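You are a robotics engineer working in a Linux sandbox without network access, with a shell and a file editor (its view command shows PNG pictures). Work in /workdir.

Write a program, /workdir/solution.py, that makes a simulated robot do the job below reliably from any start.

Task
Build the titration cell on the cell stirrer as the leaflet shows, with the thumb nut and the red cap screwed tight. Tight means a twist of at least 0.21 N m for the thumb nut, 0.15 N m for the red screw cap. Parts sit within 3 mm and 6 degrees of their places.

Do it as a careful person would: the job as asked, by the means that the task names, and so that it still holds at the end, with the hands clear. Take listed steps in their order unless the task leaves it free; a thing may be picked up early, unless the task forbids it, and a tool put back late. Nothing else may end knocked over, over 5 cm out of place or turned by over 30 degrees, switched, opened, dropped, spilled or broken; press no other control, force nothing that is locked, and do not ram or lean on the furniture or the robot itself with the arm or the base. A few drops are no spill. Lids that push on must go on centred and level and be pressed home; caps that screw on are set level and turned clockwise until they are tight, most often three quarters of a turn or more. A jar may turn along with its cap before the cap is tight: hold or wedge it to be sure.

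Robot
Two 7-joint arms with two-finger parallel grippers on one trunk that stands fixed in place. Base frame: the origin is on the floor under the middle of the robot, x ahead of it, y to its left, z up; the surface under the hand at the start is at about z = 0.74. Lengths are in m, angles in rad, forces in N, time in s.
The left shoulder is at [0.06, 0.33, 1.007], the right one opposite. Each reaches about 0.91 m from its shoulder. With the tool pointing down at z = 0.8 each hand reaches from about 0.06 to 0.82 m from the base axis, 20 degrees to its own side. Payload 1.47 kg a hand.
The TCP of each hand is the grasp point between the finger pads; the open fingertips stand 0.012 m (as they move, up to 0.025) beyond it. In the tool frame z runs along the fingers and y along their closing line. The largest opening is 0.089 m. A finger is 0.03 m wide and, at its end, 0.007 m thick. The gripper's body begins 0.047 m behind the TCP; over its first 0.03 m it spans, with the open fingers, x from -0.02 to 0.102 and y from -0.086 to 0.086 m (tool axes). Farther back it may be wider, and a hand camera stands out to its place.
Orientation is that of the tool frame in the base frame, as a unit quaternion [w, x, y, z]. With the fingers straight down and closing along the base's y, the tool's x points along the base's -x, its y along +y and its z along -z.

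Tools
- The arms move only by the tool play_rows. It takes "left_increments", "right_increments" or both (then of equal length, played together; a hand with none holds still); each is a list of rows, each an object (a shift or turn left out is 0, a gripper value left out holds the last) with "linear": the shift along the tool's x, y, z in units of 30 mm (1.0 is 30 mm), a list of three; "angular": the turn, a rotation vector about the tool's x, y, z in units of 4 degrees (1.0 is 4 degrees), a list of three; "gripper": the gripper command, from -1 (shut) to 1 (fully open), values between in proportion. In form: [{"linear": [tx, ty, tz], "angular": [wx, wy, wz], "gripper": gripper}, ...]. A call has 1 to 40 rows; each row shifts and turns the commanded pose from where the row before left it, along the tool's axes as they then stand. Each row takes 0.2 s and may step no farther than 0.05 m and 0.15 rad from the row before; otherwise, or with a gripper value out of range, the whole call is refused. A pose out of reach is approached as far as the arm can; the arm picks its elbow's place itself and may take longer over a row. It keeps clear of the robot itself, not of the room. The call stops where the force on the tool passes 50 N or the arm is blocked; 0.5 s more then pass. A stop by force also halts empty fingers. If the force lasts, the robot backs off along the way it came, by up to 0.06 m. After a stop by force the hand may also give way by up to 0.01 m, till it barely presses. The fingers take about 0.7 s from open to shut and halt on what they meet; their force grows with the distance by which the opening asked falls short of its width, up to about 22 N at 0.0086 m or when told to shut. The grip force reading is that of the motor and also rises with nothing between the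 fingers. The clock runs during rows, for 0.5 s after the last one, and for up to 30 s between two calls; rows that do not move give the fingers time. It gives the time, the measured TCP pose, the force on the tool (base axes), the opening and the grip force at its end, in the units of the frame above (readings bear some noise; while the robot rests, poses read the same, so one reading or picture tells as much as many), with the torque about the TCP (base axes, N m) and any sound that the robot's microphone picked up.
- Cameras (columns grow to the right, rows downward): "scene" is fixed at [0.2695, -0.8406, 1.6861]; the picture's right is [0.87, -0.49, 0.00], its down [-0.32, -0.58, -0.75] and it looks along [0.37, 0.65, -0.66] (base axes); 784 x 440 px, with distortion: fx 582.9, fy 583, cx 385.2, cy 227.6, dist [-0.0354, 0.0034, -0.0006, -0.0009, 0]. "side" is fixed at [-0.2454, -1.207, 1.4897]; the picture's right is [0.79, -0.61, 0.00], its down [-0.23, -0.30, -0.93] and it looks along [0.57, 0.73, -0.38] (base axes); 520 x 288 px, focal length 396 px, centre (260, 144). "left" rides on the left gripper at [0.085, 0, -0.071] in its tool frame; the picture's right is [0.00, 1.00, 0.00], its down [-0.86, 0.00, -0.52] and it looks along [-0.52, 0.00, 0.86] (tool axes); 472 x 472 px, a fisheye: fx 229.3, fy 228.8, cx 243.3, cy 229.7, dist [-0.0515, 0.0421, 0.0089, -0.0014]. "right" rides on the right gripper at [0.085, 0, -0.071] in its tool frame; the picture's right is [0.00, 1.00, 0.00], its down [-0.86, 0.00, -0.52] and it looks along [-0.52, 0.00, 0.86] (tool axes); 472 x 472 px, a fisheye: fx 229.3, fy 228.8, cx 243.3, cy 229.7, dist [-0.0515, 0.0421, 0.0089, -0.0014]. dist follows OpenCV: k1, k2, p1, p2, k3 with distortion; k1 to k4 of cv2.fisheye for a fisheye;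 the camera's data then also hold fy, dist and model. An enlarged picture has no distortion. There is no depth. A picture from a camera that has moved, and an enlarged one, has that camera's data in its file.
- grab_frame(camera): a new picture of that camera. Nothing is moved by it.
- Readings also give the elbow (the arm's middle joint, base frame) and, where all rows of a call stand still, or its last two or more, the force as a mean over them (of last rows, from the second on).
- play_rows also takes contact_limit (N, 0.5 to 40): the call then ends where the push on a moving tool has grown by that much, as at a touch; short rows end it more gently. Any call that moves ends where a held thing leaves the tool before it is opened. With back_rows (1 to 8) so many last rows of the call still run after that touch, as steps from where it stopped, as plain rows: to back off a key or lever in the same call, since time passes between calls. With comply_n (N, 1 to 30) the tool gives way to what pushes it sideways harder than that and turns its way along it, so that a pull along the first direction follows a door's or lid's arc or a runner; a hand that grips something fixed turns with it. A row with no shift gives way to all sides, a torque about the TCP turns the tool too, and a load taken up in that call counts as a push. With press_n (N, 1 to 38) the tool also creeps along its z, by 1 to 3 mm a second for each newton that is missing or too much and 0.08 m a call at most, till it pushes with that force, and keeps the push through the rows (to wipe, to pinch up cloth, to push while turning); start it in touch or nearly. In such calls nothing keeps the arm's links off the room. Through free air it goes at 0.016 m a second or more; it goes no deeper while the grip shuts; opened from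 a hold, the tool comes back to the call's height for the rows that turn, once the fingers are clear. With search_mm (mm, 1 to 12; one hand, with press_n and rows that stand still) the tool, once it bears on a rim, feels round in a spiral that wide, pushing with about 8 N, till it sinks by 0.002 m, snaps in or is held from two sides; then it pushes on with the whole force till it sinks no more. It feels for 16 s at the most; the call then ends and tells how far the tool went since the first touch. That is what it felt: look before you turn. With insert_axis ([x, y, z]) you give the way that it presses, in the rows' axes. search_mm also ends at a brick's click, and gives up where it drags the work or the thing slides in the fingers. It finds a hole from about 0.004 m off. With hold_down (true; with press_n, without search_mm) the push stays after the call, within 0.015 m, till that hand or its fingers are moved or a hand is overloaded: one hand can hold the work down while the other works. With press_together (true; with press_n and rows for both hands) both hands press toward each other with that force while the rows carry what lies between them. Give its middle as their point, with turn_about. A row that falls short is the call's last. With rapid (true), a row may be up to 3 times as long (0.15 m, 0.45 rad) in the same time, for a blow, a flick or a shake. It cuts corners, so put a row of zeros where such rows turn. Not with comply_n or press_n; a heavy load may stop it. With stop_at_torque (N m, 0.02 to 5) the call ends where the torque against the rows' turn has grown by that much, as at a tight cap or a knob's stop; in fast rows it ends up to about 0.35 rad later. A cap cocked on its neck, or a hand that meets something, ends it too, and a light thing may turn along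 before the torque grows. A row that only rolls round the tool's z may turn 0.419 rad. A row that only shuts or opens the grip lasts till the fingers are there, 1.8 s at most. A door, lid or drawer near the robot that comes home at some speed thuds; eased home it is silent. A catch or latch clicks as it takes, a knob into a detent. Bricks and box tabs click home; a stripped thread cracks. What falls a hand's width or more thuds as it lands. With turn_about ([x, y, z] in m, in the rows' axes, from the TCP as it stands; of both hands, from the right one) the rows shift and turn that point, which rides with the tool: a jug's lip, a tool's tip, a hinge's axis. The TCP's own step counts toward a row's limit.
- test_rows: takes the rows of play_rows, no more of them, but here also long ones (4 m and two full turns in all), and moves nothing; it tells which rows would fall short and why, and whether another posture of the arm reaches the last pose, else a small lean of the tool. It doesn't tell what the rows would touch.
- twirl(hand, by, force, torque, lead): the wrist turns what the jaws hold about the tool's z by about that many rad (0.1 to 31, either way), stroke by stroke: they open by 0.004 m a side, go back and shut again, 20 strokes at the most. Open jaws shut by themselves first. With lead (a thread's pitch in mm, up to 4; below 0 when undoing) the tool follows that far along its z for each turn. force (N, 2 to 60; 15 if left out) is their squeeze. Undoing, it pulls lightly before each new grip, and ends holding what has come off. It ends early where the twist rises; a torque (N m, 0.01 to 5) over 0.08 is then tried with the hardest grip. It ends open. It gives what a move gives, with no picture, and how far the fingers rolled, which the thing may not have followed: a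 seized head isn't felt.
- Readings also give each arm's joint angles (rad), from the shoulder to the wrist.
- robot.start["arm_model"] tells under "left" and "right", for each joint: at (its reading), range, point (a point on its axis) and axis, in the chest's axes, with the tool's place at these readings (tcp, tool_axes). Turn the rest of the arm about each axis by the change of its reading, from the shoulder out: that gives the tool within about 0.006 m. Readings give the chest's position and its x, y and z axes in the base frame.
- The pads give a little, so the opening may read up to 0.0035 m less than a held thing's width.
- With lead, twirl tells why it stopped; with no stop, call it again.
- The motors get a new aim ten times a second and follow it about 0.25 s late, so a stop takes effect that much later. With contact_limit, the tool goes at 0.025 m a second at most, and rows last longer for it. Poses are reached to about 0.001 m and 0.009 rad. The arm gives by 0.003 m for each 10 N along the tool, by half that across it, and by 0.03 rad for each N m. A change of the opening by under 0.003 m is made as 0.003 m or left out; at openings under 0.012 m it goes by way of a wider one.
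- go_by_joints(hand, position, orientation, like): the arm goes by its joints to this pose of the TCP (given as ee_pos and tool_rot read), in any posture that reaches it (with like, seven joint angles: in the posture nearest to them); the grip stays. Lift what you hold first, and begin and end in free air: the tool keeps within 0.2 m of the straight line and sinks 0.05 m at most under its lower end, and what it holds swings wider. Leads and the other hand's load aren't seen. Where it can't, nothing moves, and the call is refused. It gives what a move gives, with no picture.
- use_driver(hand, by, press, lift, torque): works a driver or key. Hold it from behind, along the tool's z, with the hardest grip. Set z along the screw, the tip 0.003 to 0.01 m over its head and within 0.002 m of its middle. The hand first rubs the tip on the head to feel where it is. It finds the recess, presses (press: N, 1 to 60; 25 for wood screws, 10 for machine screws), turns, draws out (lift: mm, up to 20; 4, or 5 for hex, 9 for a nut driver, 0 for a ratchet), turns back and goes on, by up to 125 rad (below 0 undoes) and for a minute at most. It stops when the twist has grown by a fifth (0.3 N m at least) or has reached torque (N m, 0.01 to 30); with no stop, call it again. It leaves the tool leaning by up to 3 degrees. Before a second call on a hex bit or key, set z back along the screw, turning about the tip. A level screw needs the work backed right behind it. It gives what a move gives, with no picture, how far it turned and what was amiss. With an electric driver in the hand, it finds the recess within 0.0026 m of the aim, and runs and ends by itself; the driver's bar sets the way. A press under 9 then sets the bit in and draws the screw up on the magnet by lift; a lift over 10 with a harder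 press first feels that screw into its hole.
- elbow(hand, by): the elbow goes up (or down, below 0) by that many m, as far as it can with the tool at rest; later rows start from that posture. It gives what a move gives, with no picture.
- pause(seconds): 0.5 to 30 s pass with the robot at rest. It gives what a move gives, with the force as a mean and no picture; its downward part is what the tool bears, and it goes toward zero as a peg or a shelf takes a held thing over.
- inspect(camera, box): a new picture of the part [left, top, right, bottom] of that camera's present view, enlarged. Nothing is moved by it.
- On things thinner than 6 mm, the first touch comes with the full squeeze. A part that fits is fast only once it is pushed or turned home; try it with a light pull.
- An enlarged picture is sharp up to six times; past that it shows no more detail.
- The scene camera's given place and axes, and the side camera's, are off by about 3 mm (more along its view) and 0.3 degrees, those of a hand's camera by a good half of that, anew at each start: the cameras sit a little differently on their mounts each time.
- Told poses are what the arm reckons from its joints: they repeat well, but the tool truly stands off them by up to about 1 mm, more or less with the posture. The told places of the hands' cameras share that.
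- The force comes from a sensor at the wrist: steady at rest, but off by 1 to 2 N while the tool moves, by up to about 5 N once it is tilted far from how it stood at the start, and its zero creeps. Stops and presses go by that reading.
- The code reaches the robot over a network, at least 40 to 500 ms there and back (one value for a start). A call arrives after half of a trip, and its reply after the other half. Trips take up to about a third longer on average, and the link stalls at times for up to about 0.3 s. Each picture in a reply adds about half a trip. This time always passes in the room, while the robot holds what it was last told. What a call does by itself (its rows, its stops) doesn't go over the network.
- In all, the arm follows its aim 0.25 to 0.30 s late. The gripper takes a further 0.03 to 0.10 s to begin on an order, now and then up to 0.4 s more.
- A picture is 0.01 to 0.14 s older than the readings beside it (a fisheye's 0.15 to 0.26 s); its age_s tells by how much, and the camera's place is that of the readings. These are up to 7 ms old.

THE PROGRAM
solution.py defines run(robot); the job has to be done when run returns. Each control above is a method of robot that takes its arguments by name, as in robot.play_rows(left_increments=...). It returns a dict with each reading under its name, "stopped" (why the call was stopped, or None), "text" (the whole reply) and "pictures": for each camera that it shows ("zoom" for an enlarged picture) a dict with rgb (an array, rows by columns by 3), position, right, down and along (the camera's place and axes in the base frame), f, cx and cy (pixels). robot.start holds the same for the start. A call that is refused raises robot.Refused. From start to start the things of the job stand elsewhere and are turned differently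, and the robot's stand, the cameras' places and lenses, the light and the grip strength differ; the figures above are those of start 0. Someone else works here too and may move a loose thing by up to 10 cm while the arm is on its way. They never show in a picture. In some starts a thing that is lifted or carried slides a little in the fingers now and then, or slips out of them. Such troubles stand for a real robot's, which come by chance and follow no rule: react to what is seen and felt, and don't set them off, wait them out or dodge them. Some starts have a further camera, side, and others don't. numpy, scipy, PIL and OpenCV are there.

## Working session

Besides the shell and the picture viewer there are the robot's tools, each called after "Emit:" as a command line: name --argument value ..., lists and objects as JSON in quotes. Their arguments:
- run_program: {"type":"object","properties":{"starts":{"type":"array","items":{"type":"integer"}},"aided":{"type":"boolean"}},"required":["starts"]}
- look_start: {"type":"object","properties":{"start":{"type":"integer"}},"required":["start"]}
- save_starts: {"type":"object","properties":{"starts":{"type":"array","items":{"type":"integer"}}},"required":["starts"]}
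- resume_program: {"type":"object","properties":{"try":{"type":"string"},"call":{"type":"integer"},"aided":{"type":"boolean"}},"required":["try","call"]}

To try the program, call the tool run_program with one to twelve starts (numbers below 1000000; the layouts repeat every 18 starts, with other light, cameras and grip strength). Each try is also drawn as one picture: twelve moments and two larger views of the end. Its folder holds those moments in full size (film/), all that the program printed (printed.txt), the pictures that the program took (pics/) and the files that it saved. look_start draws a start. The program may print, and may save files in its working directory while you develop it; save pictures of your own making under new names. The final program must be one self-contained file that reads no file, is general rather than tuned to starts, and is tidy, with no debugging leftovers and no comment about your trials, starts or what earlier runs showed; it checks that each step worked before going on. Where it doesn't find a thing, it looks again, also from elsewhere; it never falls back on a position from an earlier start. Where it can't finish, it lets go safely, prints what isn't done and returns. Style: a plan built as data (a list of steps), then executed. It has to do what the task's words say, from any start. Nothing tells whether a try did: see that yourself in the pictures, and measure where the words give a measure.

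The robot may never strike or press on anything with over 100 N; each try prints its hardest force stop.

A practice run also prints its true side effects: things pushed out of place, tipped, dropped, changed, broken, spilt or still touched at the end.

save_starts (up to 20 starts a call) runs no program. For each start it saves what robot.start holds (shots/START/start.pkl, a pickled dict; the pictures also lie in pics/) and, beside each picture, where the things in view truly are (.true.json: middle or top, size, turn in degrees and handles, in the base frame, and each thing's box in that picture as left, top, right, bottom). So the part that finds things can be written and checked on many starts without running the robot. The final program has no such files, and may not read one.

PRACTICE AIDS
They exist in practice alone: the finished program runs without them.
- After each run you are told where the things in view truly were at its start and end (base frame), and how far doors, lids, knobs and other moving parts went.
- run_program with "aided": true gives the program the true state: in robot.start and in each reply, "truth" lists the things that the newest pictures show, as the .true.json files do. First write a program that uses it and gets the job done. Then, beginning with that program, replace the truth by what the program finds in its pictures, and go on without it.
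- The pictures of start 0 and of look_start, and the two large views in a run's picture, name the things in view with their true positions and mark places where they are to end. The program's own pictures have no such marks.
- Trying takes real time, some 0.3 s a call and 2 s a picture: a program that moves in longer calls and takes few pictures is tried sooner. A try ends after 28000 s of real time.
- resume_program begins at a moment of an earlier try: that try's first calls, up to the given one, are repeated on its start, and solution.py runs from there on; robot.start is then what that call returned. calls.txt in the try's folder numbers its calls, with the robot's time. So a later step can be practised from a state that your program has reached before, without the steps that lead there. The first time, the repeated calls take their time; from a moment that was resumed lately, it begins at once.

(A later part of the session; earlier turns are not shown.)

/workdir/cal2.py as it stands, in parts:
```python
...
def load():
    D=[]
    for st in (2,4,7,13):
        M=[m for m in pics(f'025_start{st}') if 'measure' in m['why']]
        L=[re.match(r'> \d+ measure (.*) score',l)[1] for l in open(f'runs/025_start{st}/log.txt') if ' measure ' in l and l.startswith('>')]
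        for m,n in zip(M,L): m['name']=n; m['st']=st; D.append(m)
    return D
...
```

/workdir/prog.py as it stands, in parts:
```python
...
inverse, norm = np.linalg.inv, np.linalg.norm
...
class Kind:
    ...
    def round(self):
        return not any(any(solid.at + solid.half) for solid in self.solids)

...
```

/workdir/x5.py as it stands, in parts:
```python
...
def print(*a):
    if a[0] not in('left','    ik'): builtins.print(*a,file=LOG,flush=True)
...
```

```bash
cd /workdir; ls runs | tail -8; cat harness.py; cat lg.sh; cat ev.py
```

```text
035_start7
036_start2
036_start4
036_start7
037_start13
037_start4
037_start7
039_start51


# ======== development harness (not part of the final program)
import pickle as _pk, time as _tm, traceback as _tb, sys as _sys
TN={'stirrer':'cell stirrer','rack':'electrode holder','leaflet':'cell leaflet','glass':'glass cell body','disc':'stirring disc','lid':'cell lid','thumb nut':'thumb nut','red cap':'red screw cap','generator':'generator electrode','septum':'rubber septum','wide sleeve':'wide joint sleeve','left sleeve':'narrow joint sleeve','right sleeve':'narrow joint sleeve','black electrode':'black indicator electrode','gas tube':'gas inlet tube','drying tube':'orange drying tube'}
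_LOG=open('log.txt','w'); _PICS=[]; _S={'job':None,'n':0,'truth':None}
def _log(*a): print(*a,file=_LOG,flush=True)
def _r(x,n=1): return np.round(np.asarray(x,float),n).tolist()
def _tpose(t,name):
    p=pose_of([t['centre'][0],t['centre'][1],t['foot_top_z'][0]])@spin(np.radians(t['yaw']))
    return p@pose_of((0,-0.018,0)) if name in('lid','stirrer') else p
def _vs(name,pose,truth=None):
    if name.startswith('toppled') and pose is not None: return 'cen '+_cen(name[8:],pose@pose_of(*KINDS[name].upright))
    ts=[t for t in (truth or _S['truth'] or []) if t['name']==TN[name]]
    if not ts or pose is None: return ''
    t=min(ts,key=lambda t:norm(_tpose(t,name)[:3,3]-pose[:3,3])); q=_tpose(t,name)
    return f"err {_r((pose-q)[:3,3]*1e3)} tilt {t['tilt']}"+('' if KINDS[name].round else f" yaw {np.degrees(rotvec_of(inverse(q)@pose)[2]):.1f}")
class _Spy:
    def __init__(s,r): s.r=r; s.start=r.start; s.Refused=r.Refused
    def __getattr__(s,k):
        def f(**a):
            _S['n']+=1
            try: r=getattr(s.r,k)(**a)
            except s.Refused as e: _log('  REFUSED',k,e); raise
            h=a.get('hand') or a.get('camera') or ('left' if 'left_increments' in a else 'right' if 'right_increments' in a else _S.get('h','left')); _S['h']=h
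            if k=='grab_frame': _S['truth']=r.get('truth'); _PICS.append(dict(n=_S['n'],why=[],truth=r.get('truth'),load=None))
            elif k=='inspect':
                _S['truth']=r.get('truth'); j=_S['job']; arm=[x for x in j.arms if x.side==h][0]
                arm.readings.update(r); p=r['pictures']['zoom' if k=='inspect' else h]
                _PICS.append(dict({x:v for x,v in p.items() if x!='rgb'},png=cv2.imencode('.png',p['rgb'])[1] if 0 else None,n=_S['n'],side=h,tool=arm.pose,width=float(arm.read('width')),truth=r.get('truth'),where=dict(j.where),load=arm.load and arm.load.name,in_hand=arm.load and arm.load.in_hand,on=dict(j.room.on),mount=arm.mount,white=arm.white,why=[f.name for f in _tb.extract_stack()[-7:-1]],step=_S.get('step')))
            else:
                rows=a.get(h+'_increments') or []
                o={x[:5]:v for x,v in a.items() if x in('contact_limit','press_n','stop_at_torque','force','torque','by','search_mm')}
                if rows and 'gripper' in rows[0]: o['grip']=round((rows[0]['gripper']+1)*44.5,1)
                extra=' | '.join(l for l in r['text'].split('\n') if l and not l.startswith(('left_','right_','chest','time_s','left joints','right joints','stops so','stopped')))
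                _log(f"  {_S['n']} t{r['time_s']:.0f} {h[0]} {k[:4]}{len(rows) or ''} {o or ''} p{_r(np.array(r[h+'_ee_pos'])*1e3)} d{_r((np.array(r[h+'_ee_pos'])-[x for x in _S['job'].arms if x.side==h][0].aim[:3,3])*1e3) if k!='go_by_joints' else ''} F{_r(r[h+'_wrist_force'])} T{_r(r[h+'_wrist_torque'],2)} w{r[h+'_width']*1e3:.1f}/{r[h+'_finger_force']:.0f} j3 {r[h+'_joint angles'][2]:.2f}",('STOP '+r['stopped'][:110]) if r['stopped'] else '',extra[:200])
            return r
        return f
def _wrap(cls,name,after):
    f=getattr(cls,name)
    def g(*a,**k):
        t=_tm.process_time()
        try: r=f(*a,**k)
        except Trouble as e: _log('!',name,'Trouble:',e); raise
        after(r,_tm.process_time()-t,*a); return r
    setattr(cls,name,g)
def _desc(g): return f"lean {np.degrees(np.arcsin(np.clip(g[2,0],-1,1))):.0f} head {np.degrees(np.arctan2(g[1,0],g[0,0])):.0f} p{_r(g[:3,3]*1e3)}"
_refine=refine
def refine(*a,**k):
    r=_refine(*a,**k); _S['fit']=r; return r
_likeness=likeness
def likeness(*a,**k):
    r=_likeness(*a,**k); _S['like']=r[0]; return r
_cheapest=cheapest
def cheapest(options,c):
    options=list(options); _S['cost']=min([o[0] for o in options],default=np.inf); return _cheapest(options,c)
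_wrap(Job,'measure',lambda r,t,j,arm,name,*a:_log(f"> {_S['n']} measure {name} score {_S['fit'][1]:.2f}/{_S['like']:.2f} moved {_r((_S['fit'][0]-j.where[name])[:2,3]*1e3)} head {np.degrees(np.arctan2(arm.pose[1,0],arm.pose[0,0])):.0f}",_vs(name,_S['fit'][0]),'| hold '+_vs(arm.load.name,arm.pose@arm.load.in_hand) if arm.load else ''))
_wrap(Room,'plan_calibration',lambda r,t,ro,arm:_log(f"> calibration {r[0]} {len(r[1])} cost {_S['cost']:.1f} cpu {t:.1f}"))
_wrap(Calibrate,'__call__',lambda r,t,s,j:_log(f"> camera {s.side}",*[(_r((a.mount-MOUNT)[:3,3]*1e3),_r(np.degrees(rotvec_of(a.mount@inverse(MOUNT))),2)) for a in j.arms if a.side==s.side]))
def _cen(name,pose):
    "error of the box centre against the truth, and tilt"
    ts=[t for t in (_S['truth'] or []) if t['name']==TN[name]]
    c=carry(pose,np.array([[0,0.018*(name=='lid'),KINDS[name].height/2]]))[0]
    s=f"tilt {np.degrees(np.arccos(min(1,pose[2,2]))):.0f}"
    if not ts: return s
    t=min(ts,key=lambda t:norm(t['centre']-c))
    return f"{_r((c-t['centre'])*1e3)} {s}/{t['tilt']}"+('' if KINDS[name].round else f" yaw {(np.degrees(np.arctan2(pose[1,0],pose[0,0]))-t['yaw']+180)%360-180:.1f}")
def _ch(f):
    def g(j,arm):
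        old=arm.load.in_hand; f(j,arm); n=arm.load.name
        _log(f"> {_S['n']} hold {n} was {_cen(n,arm.pose@old)} fit {_S['fit'][1]:.2f} {_cen(n,_S['fit'][0])} head {np.degrees(np.arctan2(arm.pose[1,0],arm.pose[0,0])):.0f} w {arm.read('width')*1e3:.1f}")
    return g
Job.check_hold=_ch(Job.check_hold)
_wrap(Arm,'sink_to',lambda r,t,*a:_S.__setitem__('short',r-0.008))
_wrap(Job,'lower',lambda r,t,j,arm,*a:_log(f"> {_S['n']} lower short {_S['short']*1e3:.1f}",r))
_wrap(Job,'search_again',lambda r,t,j,v,name,*a:_log(f"> {_S['n']} search {name} {r[1]:.2f} moved {_r((r[0]-j.where[name])[:2,3]*1e3,0)} cpu {t:.1f}",_vs(name,r[0])))
_wrap(Job,'recover',lambda r,t,j:_log(f"> {_S['n']} RECOVERED"))
_wrap(Job,'look_into',lambda r,t,j,arm,n:_log(f"> {_S['n']} offset {r} {_r((j.where[n]-j.where['glass'])[:2,3]*1e3)} fit {_S['fit'][1]:.2f}",_vs(n,j.where[n])))
_wrap(Job,'retrieve',lambda r,t,j,n:_log(f"> {_S['n']} RETRIEVED {n} cpu {t:.1f}"))
_wrap(Job,'trace',lambda r,t,j,arm:_log(f"> {_S['n']} TRACED lost {list(j.lost)}"))
_wrap(Room,'plan_righting',lambda r,t,ro,name,*a:_log(f"> plan {name} {r[0].side} cost {_S['cost']:.1f} {_desc(r[1])} cpu {t:.1f}"))
_sf=search_fallen
def search_fallen(v,name,floor,area):
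    r=_sf(v,name,floor,area)
    if floor==TABLE: _log(f"> {_S['n']} FALLEN {r[0]:.2f} {r[1]} {_r(r[2][:3,3]*1e3)}")
    return r
TN.update({'toppled '+k:v for k,v in list(TN.items())})
_wrap(Arm,'twist',lambda r,t,*a:_log(f"  twist {r:.3f}"))
_wrap(Room,'plan_transfer',lambda r,t,ro,name,*a:_log(f"> plan {name} {r[0].side} cost {_S['cost']:.1f} {_desc(r[1])} cpu {t:.1f}"))
_wrap(Room,'plan_seating',lambda r,t,ro,arm,seat,*a:_log(f"> seating {_desc(seat@r@inverse(arm.load.in_hand))} cost {_S['cost']:.1f}"))
_wrap(Room,'plan_strokes',lambda r,t,ro,name,*a:_log(f"> strokes {name} {r[0].side} cost {_S['cost']:.1f} {_desc(r[1])} stroke {r[2]:.2f} cpu {t:.1f}"))
_wrap(Room,'route',lambda r,t,*a:t>1.5 and _log(f"> route {len(r)} cpu {t:.1f}"))
_wrap(Job,'seek',lambda r,t,j,arm,name,*a:_log(f"> SEEK {name} {_r(j.where[name][:3,3]*1e3)}",_vs(name,j.where[name])))
for _c in (Survey,Calibrate,Fit,Drop,Centre,Screw):
    def _mk(f):
        def g(s,*a,**k):
            _S['step']=str(s); _log('==',s,'call',_S['n'])
            try: return f(s,*a,**k)
            except Trouble as e: _log('!! TROUBLE',_S['n'],e); print('T',_S['n'],str(e)[:60]); raise
        return g
    _c.__call__=_mk(_c.__call__)
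_rec=Job.recover
def _recover(j):
    for arm in j.arms:
        if arm.load and not arm.holds:
            arm.robot.grab_frame(camera='scene'); _log('!! LOST',arm.load.name,_r(arm.pose[:3,3]*1e3),[t for t in _S['truth'] or [] if t['name']==TN[arm.load.name]])
    _rec(j)
Job.recover=_recover
_init=Job.__init__
def _i(s,r): _init(s,r); _S['job']=s
Job.__init__=_i
_run=run
def run(robot):
    try: _run(_Spy(robot))
    except Exception as e: _log(_tb.format_exc()); print('EXC',_S.get('step'),repr(e)[:150])
    finally: _pk.dump(_PICS,open('meta.pkl','wb'))
#!/bin/bash
# lg.sh run [from to]: summary lines, or all lines of a call range
if [ -z "$2" ]; then grep -v '^  ' runs/$1/log.txt | cut -c1-150; else awk -v a=$2 -v b=$3 '{n=($1==">")?$2:$1; if (n+0==n && n!="") cur=n} cur>=a && cur<=b' runs/$1/log.txt | sed -e 's/STOP stopped in row/STOP r/; s/ ([a-z]* hand): the force on the tool changed.*/ touch/; s/; the commanded.*//; s/ j3 [-0-9.]*//' | cut -c1-${4:-200}; fi
"events of runs: python ev.py 028"
import sys,glob,re,ast
for d in sorted(glob.glob(f'runs/{sys.argv[1]}*')):
    L=open(d+'/log.txt').read().split('\n'); print('#',d[5:],end=' ')
    calls=[(l,int(l.split()[-1])) for l in L if l.startswith('==')]
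    print('nut/cap calls',[b[1]-a[1] for a,b in zip(calls,calls[1:]) if 'screw' in a[0]],'cam',[ast.literal_eval(l.split(None,3)[3])[0] for l in L if l.startswith('> camera')],'off',[l.split('offset ')[1] for l in L if ' offset ' in l and l[0]=='>'])
    for l in L:
        m=re.match(r'> \d+ hold .* was (\[.*?\]) tilt (\d+)/(\d+)( yaw (\S+))?',l)
        if m and (max(map(abs,ast.literal_eval(m[1])))>1.3 or abs(int(m[2])-int(m[3]))>2 or (m[5] and abs(float(m[5]))>1.5)): print('  ',l[2:130])
        m=re.match(r'> (\d+) measure .*hold err (\[.*?\]) tilt (\d+)',l)
        if m and (max(map(abs,ast.literal_eval(m[2])))>1.8 or int(m[3])>3): print('  ',m[1],step,'hold',m[2],'tilt',m[3])
        if l.startswith('=='): step=l[3:22]
        m=re.match(r'> \d+ lower short (\S+)',l)
        if m and abs(float(m[1]))>1.2 or l.startswith(('!!','> SEEK','Traceback')) or 'REFUSED' in l or 'searc\': 4' in l and not (l:=l[:7]+' feel '+step)[0]=='x' or ' search ' in l and float(re.search(r' (\-?\d\.\d\d) moved',l)[1])>0.55: print('  ',l[:(300 if 'LOST' in l else 110)].strip())
```

```bash
cd /workdir; ./lg.sh 039_start51 | cut -c1-190 | head -170
```

```text
== fit the disc call 0
> 3 measure glass score 0.83/0.87 moved [-0.8, 0.2] head -19 err [-0.5, 0.2, -0.0] tilt 0 
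> 5 offset toppled disc [3.2, 12.4] fit 0.66 err [-0.3, -0.4, 4.0] tilt 90
== centre the disc call 5
> 8 measure glass score 0.81/0.86 moved [0.3, -0.5] head -19 err [-0.2, -0.3, -0.0] tilt 0 
> 10 offset toppled disc [3.6, 14.7] fit 0.67 err [0.4, 1.4, 4.0] tilt 90
> plan gas tube right cost 2.7 lean 40 head 90 p[-0.0, -12.6, 101.4] cpu 0.6
> 18 measure gas tube score 0.96/0.96 moved [0.1, 1.1] head 90 err [0.5, 1.8, 0.0] tilt 0 
> seating lean 40 head 13 p[707.7, 175.3, 906.7] cost 3.3
> 28 measure glass score 0.75/0.78 moved [1.0, 0.8] head 13 err [0.8, 0.5, -0.0] tilt 0 | hold err [2.1, -0.1, 0.3] tilt 0
> 33 lower short 0.7 True
> 39 measure glass score 0.74/0.80 moved [0.4, -1.0] head 13 err [1.2, -0.5, -0.0] tilt 0 | hold err [2.3, 0.8, 0.4] tilt 1
> 41 offset toppled disc [2.6, 7.7] fit 0.49 err [3.8, 5.2, 4.0] tilt 90
> seating lean 40 head 14 p[708.1, 167.9, 906.7] cost 3.2
> 44 measure glass score 0.81/0.79 moved [-0.5, 1.3] head 14 err [0.7, 0.8, -0.0] tilt 0 | hold err [1.6, 0.9, -0.1] tilt 0
> 48 lower short -7.9 False
> 55 measure glass score 0.76/0.78 moved [-0.1, -2.6] head 14 err [0.6, -0.8, -0.0] tilt 0 | hold err [0.8, 0.1, 0.5] tilt 4
> 57 offset disc [-1.9, -8.0] fit 0.67 err [1.7, 1.1, -0.0] tilt 0
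> seating lean 40 head 10 p[703.5, 155.1, 898.5] cost 2.3
> 60 measure glass score 0.83/0.83 moved [0.5, 0.9] head 10 err [1.1, 0.0, -0.0] tilt 0 | hold err [0.5, -0.4, 0.6] tilt 3
> 65 lower short 1.2 True
> 71 measure glass score 0.80/0.81 moved [-0.2, -0.3] head 10 err [0.8, -0.3, -0.0] tilt 0 | hold err [0.7, 0.2, 2.0] tilt 2
> 73 offset disc [-2.7, -10.6] fit 0.60 err [1.1, 0.1, 5.0] tilt 53
> seating lean 40 head 10 p[703.3, 154.1, 898.5] cost 2.7
> 76 measure glass score 0.82/0.84 moved [0.1, -0.1] head 10 err [1.0, -0.4, -0.0] tilt 0 | hold err [0.3, -0.4, 1.4] tilt 2
> 80 lower short -7.7 False
> 86 measure glass score 0.73/0.79 moved [-0.0, 0.8] head 10 err [1.0, 0.4, -0.0] tilt 0 | hold err [1.6, 0.8, 1.8] tilt 2
> 89 offset toppled disc [-4.2, -11.7] fit 0.64 err [1.7, 0.7, 4.0] tilt 90
> seating lean 40 head 2 p[700.6, 151.2, 906.7] cost 3.0
> 92 measure glass score 0.81/0.83 moved [0.0, -0.4] head 2 err [1.0, 0.0, -0.0] tilt 0 | hold err [0.7, 0.0, 1.1] tilt 1
> 96 lower short 1.1 True
> 103 measure glass score 0.75/0.80 moved [-0.8, -0.1] head 2 err [0.2, -0.1, -0.0] tilt 0 | hold err [0.6, 0.1, 1.0] tilt 2
> 106 offset disc [-3.5, -9.6] fit 0.69 err [0.7, 0.4, -0.0] tilt 180
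> seating lean 40 head 10 p[702.2, 155.0, 898.5] cost 3.0
> 109 measure glass score 0.83/0.82 moved [0.5, -0.2] head 10 err [0.8, -0.2, -0.0] tilt 0 | hold err [0.3, -0.4, 1.3] tilt 2
> 114 lower short 2.5 True
> 120 measure glass score 0.74/0.79 moved [-0.0, 0.5] head 10 err [0.7, 0.3, -0.0] tilt 0 | hold err [2.3, 1.1, 2.9] tilt 1
> 123 offset disc [1.4, 1.7] fit 0.83 err [2.1, 0.9, -0.0] tilt 180
> seating lean 40 head 90 p[708.9, -262.3, 845.5] cost 0.5
> 128 measure rack score 0.65/0.82 moved [-0.2, -0.8] head 90 err [1.3, 1.2, 0.0] tilt 0 yaw -0.4 | hold err [-0.1, 2.5, 2.4] tilt 1
> 133 lower short 0.1 True
> 135 RECOVERED
```

```bash
cd /workdir; grep -n "class Centre" -A32 src_bak_0010/g_steps.py; python ev.py 030 | grep '^#' | sed 's/cam.*off/off/' | cut -c1-420;  python ev.py 031 | grep '^#' | sed 's/cam.*off/off/' | cut -c1-420
```

```text
81:class Centre:
82-    """Draws a part that lies off the middle of its vessel to the middle, with the tip of a rod pressed on it."""
83-    part: str
84-    rod: str
85-    tolerance: float
86-
87-    def __str__(self):
88-        return f"centre the {self.part}"
89-
90-    def offset(self, job, arm):
91-        """Where the part lies, from the middle of its vessel, as seen from straight above."""
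92-        vessel = job.room.on[self.part]
93-        vantage = job.room.vantage(arm, arm.aim, self.part)
94-        job.sight(arm, vessel, lambda: vantage)
95-        job.go(arm, job.room.vantage(arm, arm.aim, self.part))
96-        pose = job.measure(arm, self.part)
97-        if pose is None:
98-            raise Trouble(f"the {self.part} is not seen in the {vessel}")
99-        job.where[self.part] = pose
100-        return (pose - job.where[vessel])[:3, 3] * (1, 1, 0)
101-
102-    def __call__(self, job):
103-        def top():
104-            return job.where[self.part] @ lift(KINDS[self.part].height)
105-
106-        offset = self.offset(job, min(job.arms, key=lambda arm: norm(arm.pose[:3, 3] - top()[:3, 3])))
107-        if norm(offset) < self.tolerance * MM:
108-            return
109-        vessel = job.room.on[self.part]
110-        depth = job.where[vessel][2, 3] + KINDS[vessel].height - top()[2, 3]
111-        arm = job.take(self.rod, lambda: pose_of(-offset) @ top(), depth)
112-        slack = 2.5 * MM        # how far the rod goes before the part follows
113-        for tolerance in MM * np.linspace(self.tolerance, 1.6 * self.tolerance, 7):
# 030_start18 nut/cap calls [103, 52] off ['[0.0, -4.2]', '[0.1, -2.7]', '[1.1, -1.4]', '[1.3, -0.4]']
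# 030_start20 nut/cap calls [113, 54] off ['[-0.6, 0.1]']
# 030_start23 nut/cap calls [115, 52] off ['[0.2, 2.1]', '[1.1, 1.7]', '[1.5, 1.2]', '[1.4, 1.1]', '[1.6, 0.7]', '[1.4, 0.5]']
# 030_start26 nut/cap calls [107, 57] off ['[-0.5, 0.1]']
# 030_start27 nut/cap calls [103, 60] off ['[-3.5, 2.8]', '[-0.8, 2.2]', '[-0.2, 1.7]', '[0.1, 1.5]']
# 030_start28 nut/cap calls [103, 59] off ['[4.4, 5.5]', '[2.9, 2.8]', '[2.7, 2.3]', '[1.9, 2.0]', '[1.0, 1.6]', '[1.0, 1.5]', '[0.7, 1.2]']
# 030_start29 nut/cap calls [104, 48] off ['[-1.5, -0.5]', '[0.7, 0.3]']
# 030_start30 nut/cap calls [111, 53] off ['[-1.1, -0.2]']
# 030_start31 nut/cap calls [] off []
# 030_start32 nut/cap calls [105, 48] off ['[-1.0, 1.3]', '[0.5, 0.8]']
# 030_start33 nut/cap calls [144, 52] off ['[-4.8, 2.5]', '[0.4, 1.6]', '[0.2, 0.4]']
# 030_start35 nut/cap calls [399, 54] off ['[-0.8, 0.4]']
# 031_start36 nut/cap calls [101, 52] off ['[-6.1, 3.2]', '[0.4, -0.0]']
# 031_start37 nut/cap calls [114, 49] off ['[-0.7, 0.6]']
# 031_start39 nut/cap calls [140, 59] off ['[1.4, -0.9]', '[1.2, -0.1]']
# 031_start40 nut/cap calls [101, 59] off ['[9.3, 2.6]', '[1.5, 0.4]', '[1.4, 1.0]', '[0.8, 1.2]']
# 031_start42 nut/cap calls [114, 52] off ['[0.2, -0.5]']
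# 031_start43 nut/cap calls [106, 58] off ['[1.2, -0.8]']
# 031_start44 nut/cap calls [112, 52] off ['[-1.7, 0.1]', '[0.8, 0.5]']
# 031_start49 nut/cap calls [105, 53] off ['[-0.2, -0.9]']
# 031_start50 nut/cap calls [] off ['[5.5, -7.4]', '[5.7, -7.3]']
# 031_start51 nut/cap calls [138, 47] off []
# 031_start52 nut/cap calls [102, 56] off ['[0.8, -0.7]']
# 031_start53 nut/cap calls [112, 53] off ['[-1.1, 0.3]']
```

```bash
cd /workdir; ./lg.sh 039_start51 57 82 230
```

```text
> 57 offset disc [-1.9, -8.0] fit 0.67 err [1.7, 1.1, -0.0] tilt 0
> seating lean 40 head 10 p[703.5, 155.1, 898.5] cost 2.3
  58 t247 r go_b  p[644.4, 144.5, 993.9] d F[0.0, -0.7, -0.5] T[0.08, -0.03, 0.07] w14.7/28  
  59 t248 r paus  p[644.4, 144.4, 994.1] d[0.0, -0.5, 0.6] F[0.0, -0.5, -0.3] T[0.05, -0.01, 0.05] w14.7/28  
> 60 measure glass score 0.83/0.83 moved [0.5, 0.9] head 10 err [1.1, 0.0, -0.0] tilt 0 | hold err [0.5, -0.4, 0.6] tilt 3
  61 t250 r go_b  p[704.3, 155.6, 1028.8] d F[0.2, -0.5, -0.3] T[0.06, 0.02, 0.05] w14.7/28  
  62 t251 r go_b  p[704.2, 156.5, 928.7] d F[0.5, -0.6, -0.3] T[0.06, 0.03, 0.06] w14.5/28  
  63 t253 r play5 {'conta': 5.0} p[704.0, 155.7, 909.0] d[0.0, -0.3, 0.5] F[0.2, -0.5, -0.3] T[0.05, 0.01, 0.05] w14.5/28  
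  64 t255 r play7 {'conta': 5.0} p[704.1, 156.3, 899.7] d[0.1, 0.3, 9.2] F[0.3, -0.3, 1.0] T[0.06, 0.03, 0.05] w14.5/28 STOP r 7 touch
  65 t256 r play1  p[704.2, 156.2, 899.7] d[0.1, -0.1, -0.6] F[0.4, -0.3, 0.5] T[0.05, 0.04, 0.05] w14.5/28  
> 65 lower short 1.2 True
  66 t261 r play18 {'press': 5.0} p[706.4, 167.2, 888.8] d[2.2, 11.0, -10.9] F[-0.4, -1.5, 4.2] T[-0.02, 0.03, 0.06] w14.5/28  
  67 t262 r play6  p[706.3, 166.3, 927.7] d[-0.1, -0.9, -6.1] F[0.4, -0.6, -0.8] T[0.07, -0.01, 0.06] w14.5/28  
  68 t264 r go_b  p[705.8, 166.7, 1026.6] d F[0.4, -0.9, -0.6] T[0.11, 0.01, 0.1] w14.5/28  
  69 t265 r go_b  p[663.8, 122.7, 993.4] d F[0.1, -0.5, -0.2] T[0.06, 0.01, 0.05] w14.5/28  
  70 t266 r paus  p[664.1, 122.9, 993.4] d[-0.0, -0.3, -0.4] F[0.2, -0.4, -0.3] T[0.06, 0.01, 0.05] w14.5/28  
> 71 measure glass score 0.80/0.81 moved [-0.2, -0.3] head 10 err [0.8, -0.3, -0.0] tilt 0 | hold err [0.7, 0.2, 2.0] tilt 2
  72 t268 r paus  p[664.1, 122.9, 993.4] d[-0.0, -0.3, -0.4] F[0.3, -0.5, -0.1] T[0.06, 0.04, 0.06] w14.5/28  
> 73 offset disc [-2.7, -10.6] fit 0.60 err [1.1, 0.1, 5.0] tilt 53
> seating lean 40 head 10 p[703.3, 154.1, 898.5] cost 2.7
  74 t269 r go_b  p[645.3, 142.0, 993.3] d F[0.8, -0.8, 0.1] T[0.06, 0.11, 0.07] w14.5/28  
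  75 t270 r paus  p[644.3, 143.7, 992.9] d[0.2, -0.2, -0.6] F[0.1, -0.5, -0.2] T[0.06, 0.01, 0.04] w14.5/28  
> 76 measure glass score 0.82/0.84 moved [0.1, -0.1] head 10 err [1.0, -0.4, -0.0] tilt 0 | hold err [0.3, -0.4, 1.4] tilt 2
  77 t272 r go_b  p[703.3, 154.2, 1033.6] d F[0.1, -0.5, -0.2] T[0.05, 0.0, 0.05] w14.5/28  
  78 t273 r go_b  p[703.5, 154.0, 934.3] d F[0.0, -0.5, -0.3] T[0.06, -0.01, 0.05] w14.5/28  
  79 t275 r play6 {'conta': 5.0} p[703.3, 154.3, 909.3] d[-0.1, 0.3, 0.8] F[0.2, -0.5, -0.1] T[0.05, 0.03, 0.05] w14.5/28  
  80 t277 r play7 {'conta': 5.0} p[703.9, 154.1, 890.8] d[0.5, 0.1, 0.3] F[0.3, 0.4, 0.2] T[0.14, 0.01, 0.07] w14.5/28  
> 80 lower short -7.7 False
  81 t282 r play24 {'press': 5.0} p[709.1, 168.8, 888.7] d[5.2, 14.7, -2.1] F[0.0, -1.9, 4.8] T[-0.06, -0.06, 0.05] w14.5/28  
  82 t285 r play6  p[708.0, 170.1, 927.1] d[-1.1, 1.3, -6.6] F[0.0, -0.4, -0.2] T[0.06, -0.01, 0.04] w14.5/28  
```

```bash
cd /workdir; sed -n 112,126p src_bak_0010/g_steps.py; for r in 031_start40 031_start36 030_start28 031_start50; do echo $r; awk '/== centre/{f=1} /== fit the lid/{f=0} f' runs/$r/log.txt | grep -E "measure disc|press|lower short|offset" | cut -c1-170; done
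```

```text
        slack = 2.5 * MM        # how far the rod goes before the part follows
        for tolerance in MM * np.linspace(self.tolerance, 1.6 * self.tolerance, 7):
            spot, way = pose_of(-0.4 * offset) @ top(), -offset / norm(offset)
            job.lower(arm, job.aim_at(arm, vessel, inverse(job.where[vessel]) @ spot, depth, way), 0.0)
            arm.press_along(way * (norm(offset) + slack), 5.0)
            job.rise(arm)
            offset = self.offset(job, arm)
            if norm(offset) < tolerance:
                return job.put_back(arm)
            slack = np.clip(slack - 0.7 * offset @ way, MM, 6 * MM)
        raise Trouble(f"the {self.part} does not come to the middle")


@dataclass(frozen=True)
class Screw:
031_start40
> 110 measure disc score 0.83/0.95 moved [9.3, 2.6] head -56 err [-1.2, -0.1, 0.0] tilt 0 
> 110 offset [9.3, 2.6]
> 131 lower short -0.1 True
  132 t202 r play20 {'press': 5.0} p[400.2, -141.3, 893.3] d[-10.4, -2.2, -0.7] F[-0.3, -0.4, 6.3] T[0.05, -0.07, 0.02] w14.8/28 j3 0.06  
> 138 measure disc score 0.92/0.95 moved [-7.8, -2.2] head 105 err [0.7, 0.5, 0.0] tilt 0 | hold err [0.3, 1.0, -0.6] tilt 0
> 138 offset [1.5, 0.4]
> 145 lower short -0.2 True
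  146 t219 r play13 {'press': 5.0} p[401.6, -141.6, 893.3] d[-3.8, -1.1, -0.6] F[0.0, 0.0, 4.7] T[0.04, -0.09, 0.02] w14.8/28 j3 0.00  
> 152 measure disc score 0.65/0.77 moved [-0.1, 0.6] head 104 err [0.2, 1.1, 0.0] tilt 0 | hold err [0.4, 1.0, -0.1] tilt 0
> 152 offset [1.4, 1.0]
> 159 lower short -0.4 True
  160 t239 r play14 {'press': 5.0} p[402.1, -142.9, 893.3] d[-3.1, -2.4, -0.4] F[-0.1, 0.1, 5.8] T[0.04, -0.03, 0.03] w14.8/28 j3 0.01  
> 167 measure disc score 0.91/0.95 moved [-0.7, 0.2] head -56 err [-0.1, 1.0, 0.0] tilt 0 | hold err [1.4, -0.1, -0.2] tilt 0
> 167 offset [0.8, 1.2]
> 175 lower short -0.2 True
031_start36
> 115 measure disc score 0.90/0.95 moved [-6.1, 3.2] head 31 err [0.4, -1.2, -0.0] tilt 0 
> 115 offset [-6.1, 3.2]
> 136 lower short -0.3 True
  137 t217 r play17 {'press': 5.0} p[646.1, 18.3, 897.0] d[7.2, -5.1, 0.0] F[-1.0, 0.4, 4.6] T[0.1, 0.0, 0.0] w14.9/26 j3 0.06  
> 146 measure disc score 0.93/0.96 moved [6.5, -3.2] head 61 err [1.2, -1.4, -0.0] tilt 0 | hold err [0.9, -0.1, -0.1] tilt 0
> 146 offset [0.4, -0.0]
> 154 lower short 0.3 True
030_start28
> 113 measure disc score 0.91/0.96 moved [4.4, 5.5] head -14 err [-1.0, 0.3, 0.0] tilt 180 
> 113 offset [4.4, 5.5]
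> 141 lower short -0.4
  142 t223 r play16 {'press': 5.0} p[440.5, 263.7, 896.5] d[-4.3, -5.4, -0.9] F[1.0, 0.4, 4.6] T[0.04, -0.05, 0.0] w14.8/28 j3 0.02  
> 150 measure disc score 0.93/0.95 moved [-1.6, -2.7] head 96 err [0.1, 0.5, 0.0] tilt 180 | hold err [0.2, 0.2, -0.6] tilt 1
> 150 offset [2.9, 2.8]
> 163 lower short -0.5
  164 t249 r play13 {'press': 5.0} p[441.5, 264.7, 896.8] d[-2.9, -3.6, -0.1] F[0.7, 0.7, 4.7] T[0.06, -0.03, -0.01] w14.8/29 j3 0.06  
> 172 measure disc score 0.93/0.95 moved [-0.2, -0.4] head 106 err [-0.6, 0.8, 0.0] tilt 180 | hold err [0.2, 0.8, 0.2] tilt 1
> 172 offset [2.7, 2.3]
> 186 lower short -0.6
  187 t276 r play12 {'press': 5.0} p[441.7, 266.2, 896.7] d[-2.4, -2.1, -0.9] F[0.9, 0.7, 5.1] T[0.05, -0.01, 0.01] w14.8/28 j3 0.03  
> 195 measure disc score 0.93/0.95 moved [-0.8, -0.4] head 106 err [-0.2, 0.7, 0.0] tilt 180 | hold err [-0.3, 0.5, -0.4] tilt 0
> 195 offset [1.9, 2.0]
> 209 lower short -0.4
  210 t304 r play12 {'press': 5.0} p[442.0, 266.1, 896.6] d[-2.1, -1.6, -0.4] F[0.8, 0.5, 4.8] T[0.05, -0.01, 0.01] w14.8/28 j3 0.04  
> 218 measure disc score 0.93/0.95 moved [-0.9, -0.4] head 106 err [-0.2, 0.4, 0.0] tilt 180 | hold err [-0.5, 0.0, 0.3] tilt 1
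> 218 offset [1.0, 1.6]
> 228 lower short -0.1
  229 t329 r play11 {'press': 5.0} p[442.0, 265.8, 896.6] d[-1.5, -2.4, -0.4] F[1.0, 0.6, 4.6] T[0.08, -0.02, 0.02] w14.8/28 j3 0.05  
> 237 measure disc score 0.93/0.95 moved [0.0, -0.1] head 106 err [0.2, 1.2, 0.0] tilt 180 | hold err [-0.0, 0.6, 0.1] tilt 1
> 237 offset [1.0, 1.5]
> 251 lower short -0.5
  252 t355 r play10 {'press': 5.0} p[442.7, 266.0, 896.8] d[-0.5, -1.6, -0.4] F[0.4, 0.5, 4.2] T[0.11, -0.04, 0.0] w14.8/28 j3 0.07  
> 260 measure disc score 0.93/0.95 moved [-0.2, -0.3] head 106 err [-0.3, 1.0, 0.0] tilt 180 | hold err [-0.4, 0.6, -0.6] tilt 1
> 260 offset [0.7, 1.2]
> 269 lower short 0.1
031_start50
> 114 measure disc score 0.91/0.95 moved [5.5, -7.4] head 37 err [-2.2, 1.1, -0.0] tilt 0 
> 114 offset [5.5, -7.4]
> 136 measure disc score 0.92/0.95 moved [0.2, 0.1] head 42 err [-1.8, 1.0, -0.0] tilt 0 
> 136 offset [5.7, -7.3]
> 194 measure disc score 0.20/0.32 moved [0.3, -1.3] head 13 err [-1.3, 0.4, -0.0] tilt 0 
! offset Trouble: the disc is not seen in the glass
> 199 measure disc score 0.18/0.29 moved [-0.1, -0.7] head 13 err [-0.9, 0.4, -0.0] tilt 0 
! offset Trouble: the disc is not seen in the glass
```

```bash
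cd /workdir; cat > t1.py <<'E'
import glob,re,ast,numpy as np
R={0:[],1:[]}
for d in sorted(glob.glob('runs/028*')+glob.glob('runs/030*')+glob.glob('runs/031*')):
    g=None
    for l in open(d+'/log.txt'):
        m=re.match(r'> \d+ measure (glass|disc) score (\S+)/.*? err (\[.*?\])',l)
        if not m: continue
        e=np.array(ast.literal_eval(m[3]))[:2]
        if m[1]=='glass': g=e
        elif g is not None and float(m[2])>0.5: R['hold' in l].append(np.linalg.norm(e-g))
        if l.startswith('== fit the lid'): break
for k in R: print(k,len(R[k]),np.round(np.percentile(R[k],[50,80,90,100]),2))
E
python t1.py
```

```text
0 88 [0.79 1.24 1.45 2.42]
1 34 [0.64 1.13 1.28 1.77]
```

```bash
cd /workdir; cat > t1.py <<'E'
import glob,re,ast,numpy as np,pickle
for d in sorted(glob.glob('runs/028*')+glob.glob('runs/030*')+glob.glob('runs/031*')):
    P=[p for p in pickle.load(open(d+'/meta.pkl','rb')) if 'where' in p and p['truth']]
    last=None
    for p in P:
        t={x['name']:x for x in p['truth']}
        if 'stirring disc' in t and 'glass cell body' in t and p['step'] in('centre the disc','fit the lid'):
            last=(np.array(t['stirring disc']['centre'])-t['glass cell body']['centre'])[:2]*1e3
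    if last is not None: print(d[5:],np.round(last,1),round(np.linalg.norm(last),1),end=' | ')
E
python t1.py
```

```text
028_start1 [2. 1.] 2.2 | 028_start3 [ 0. -1.] 1.0 | 028_start4 [1. 1.] 1.4 | 028_start5 [0. 2.] 2.0 | 028_start6 [ 0. -1.] 1.0 | 028_start7 [-1.  0.] 1.0 | 030_start18 [1. 0.] 1.0 | 030_start20 [0. 0.] 0.0 | 030_start23 [2. 0.] 2.0 | 030_start26 [ 0. -1.] 1.0 | 030_start27 [0. 1.] 1.0 | 030_start28 [1. 1.] 1.4 | 030_start29 [0. 1.] 1.0 | 030_start30 [-1.  0.] 1.0 | 030_start32 [1. 1.] 1.4 | 030_start33 [0. 0.] 0.0 | 030_start35 [-1. -1.] 1.4 | 031_start36 [0. 1.] 1.0 | 031_start37 [0. 0.] 0.0 | 031_start39 [1. 0.] 1.0 | 031_start40 [1. 0.] 1.0 | 031_start42 [0. 0.] 0.0 | 031_start43 [ 1. -1.] 1.4 | 031_start44 [0. 0.] 0.0 | 031_start49 [ 0. -1.] 1.0 | 031_start50 [ 6. -7.] 9.2 | 031_start51 [ 3. 13.] 13.3 | 031_start52 [1. 0.] 1.0 | 031_start53 [-1.  0.] 1.0 | 
```

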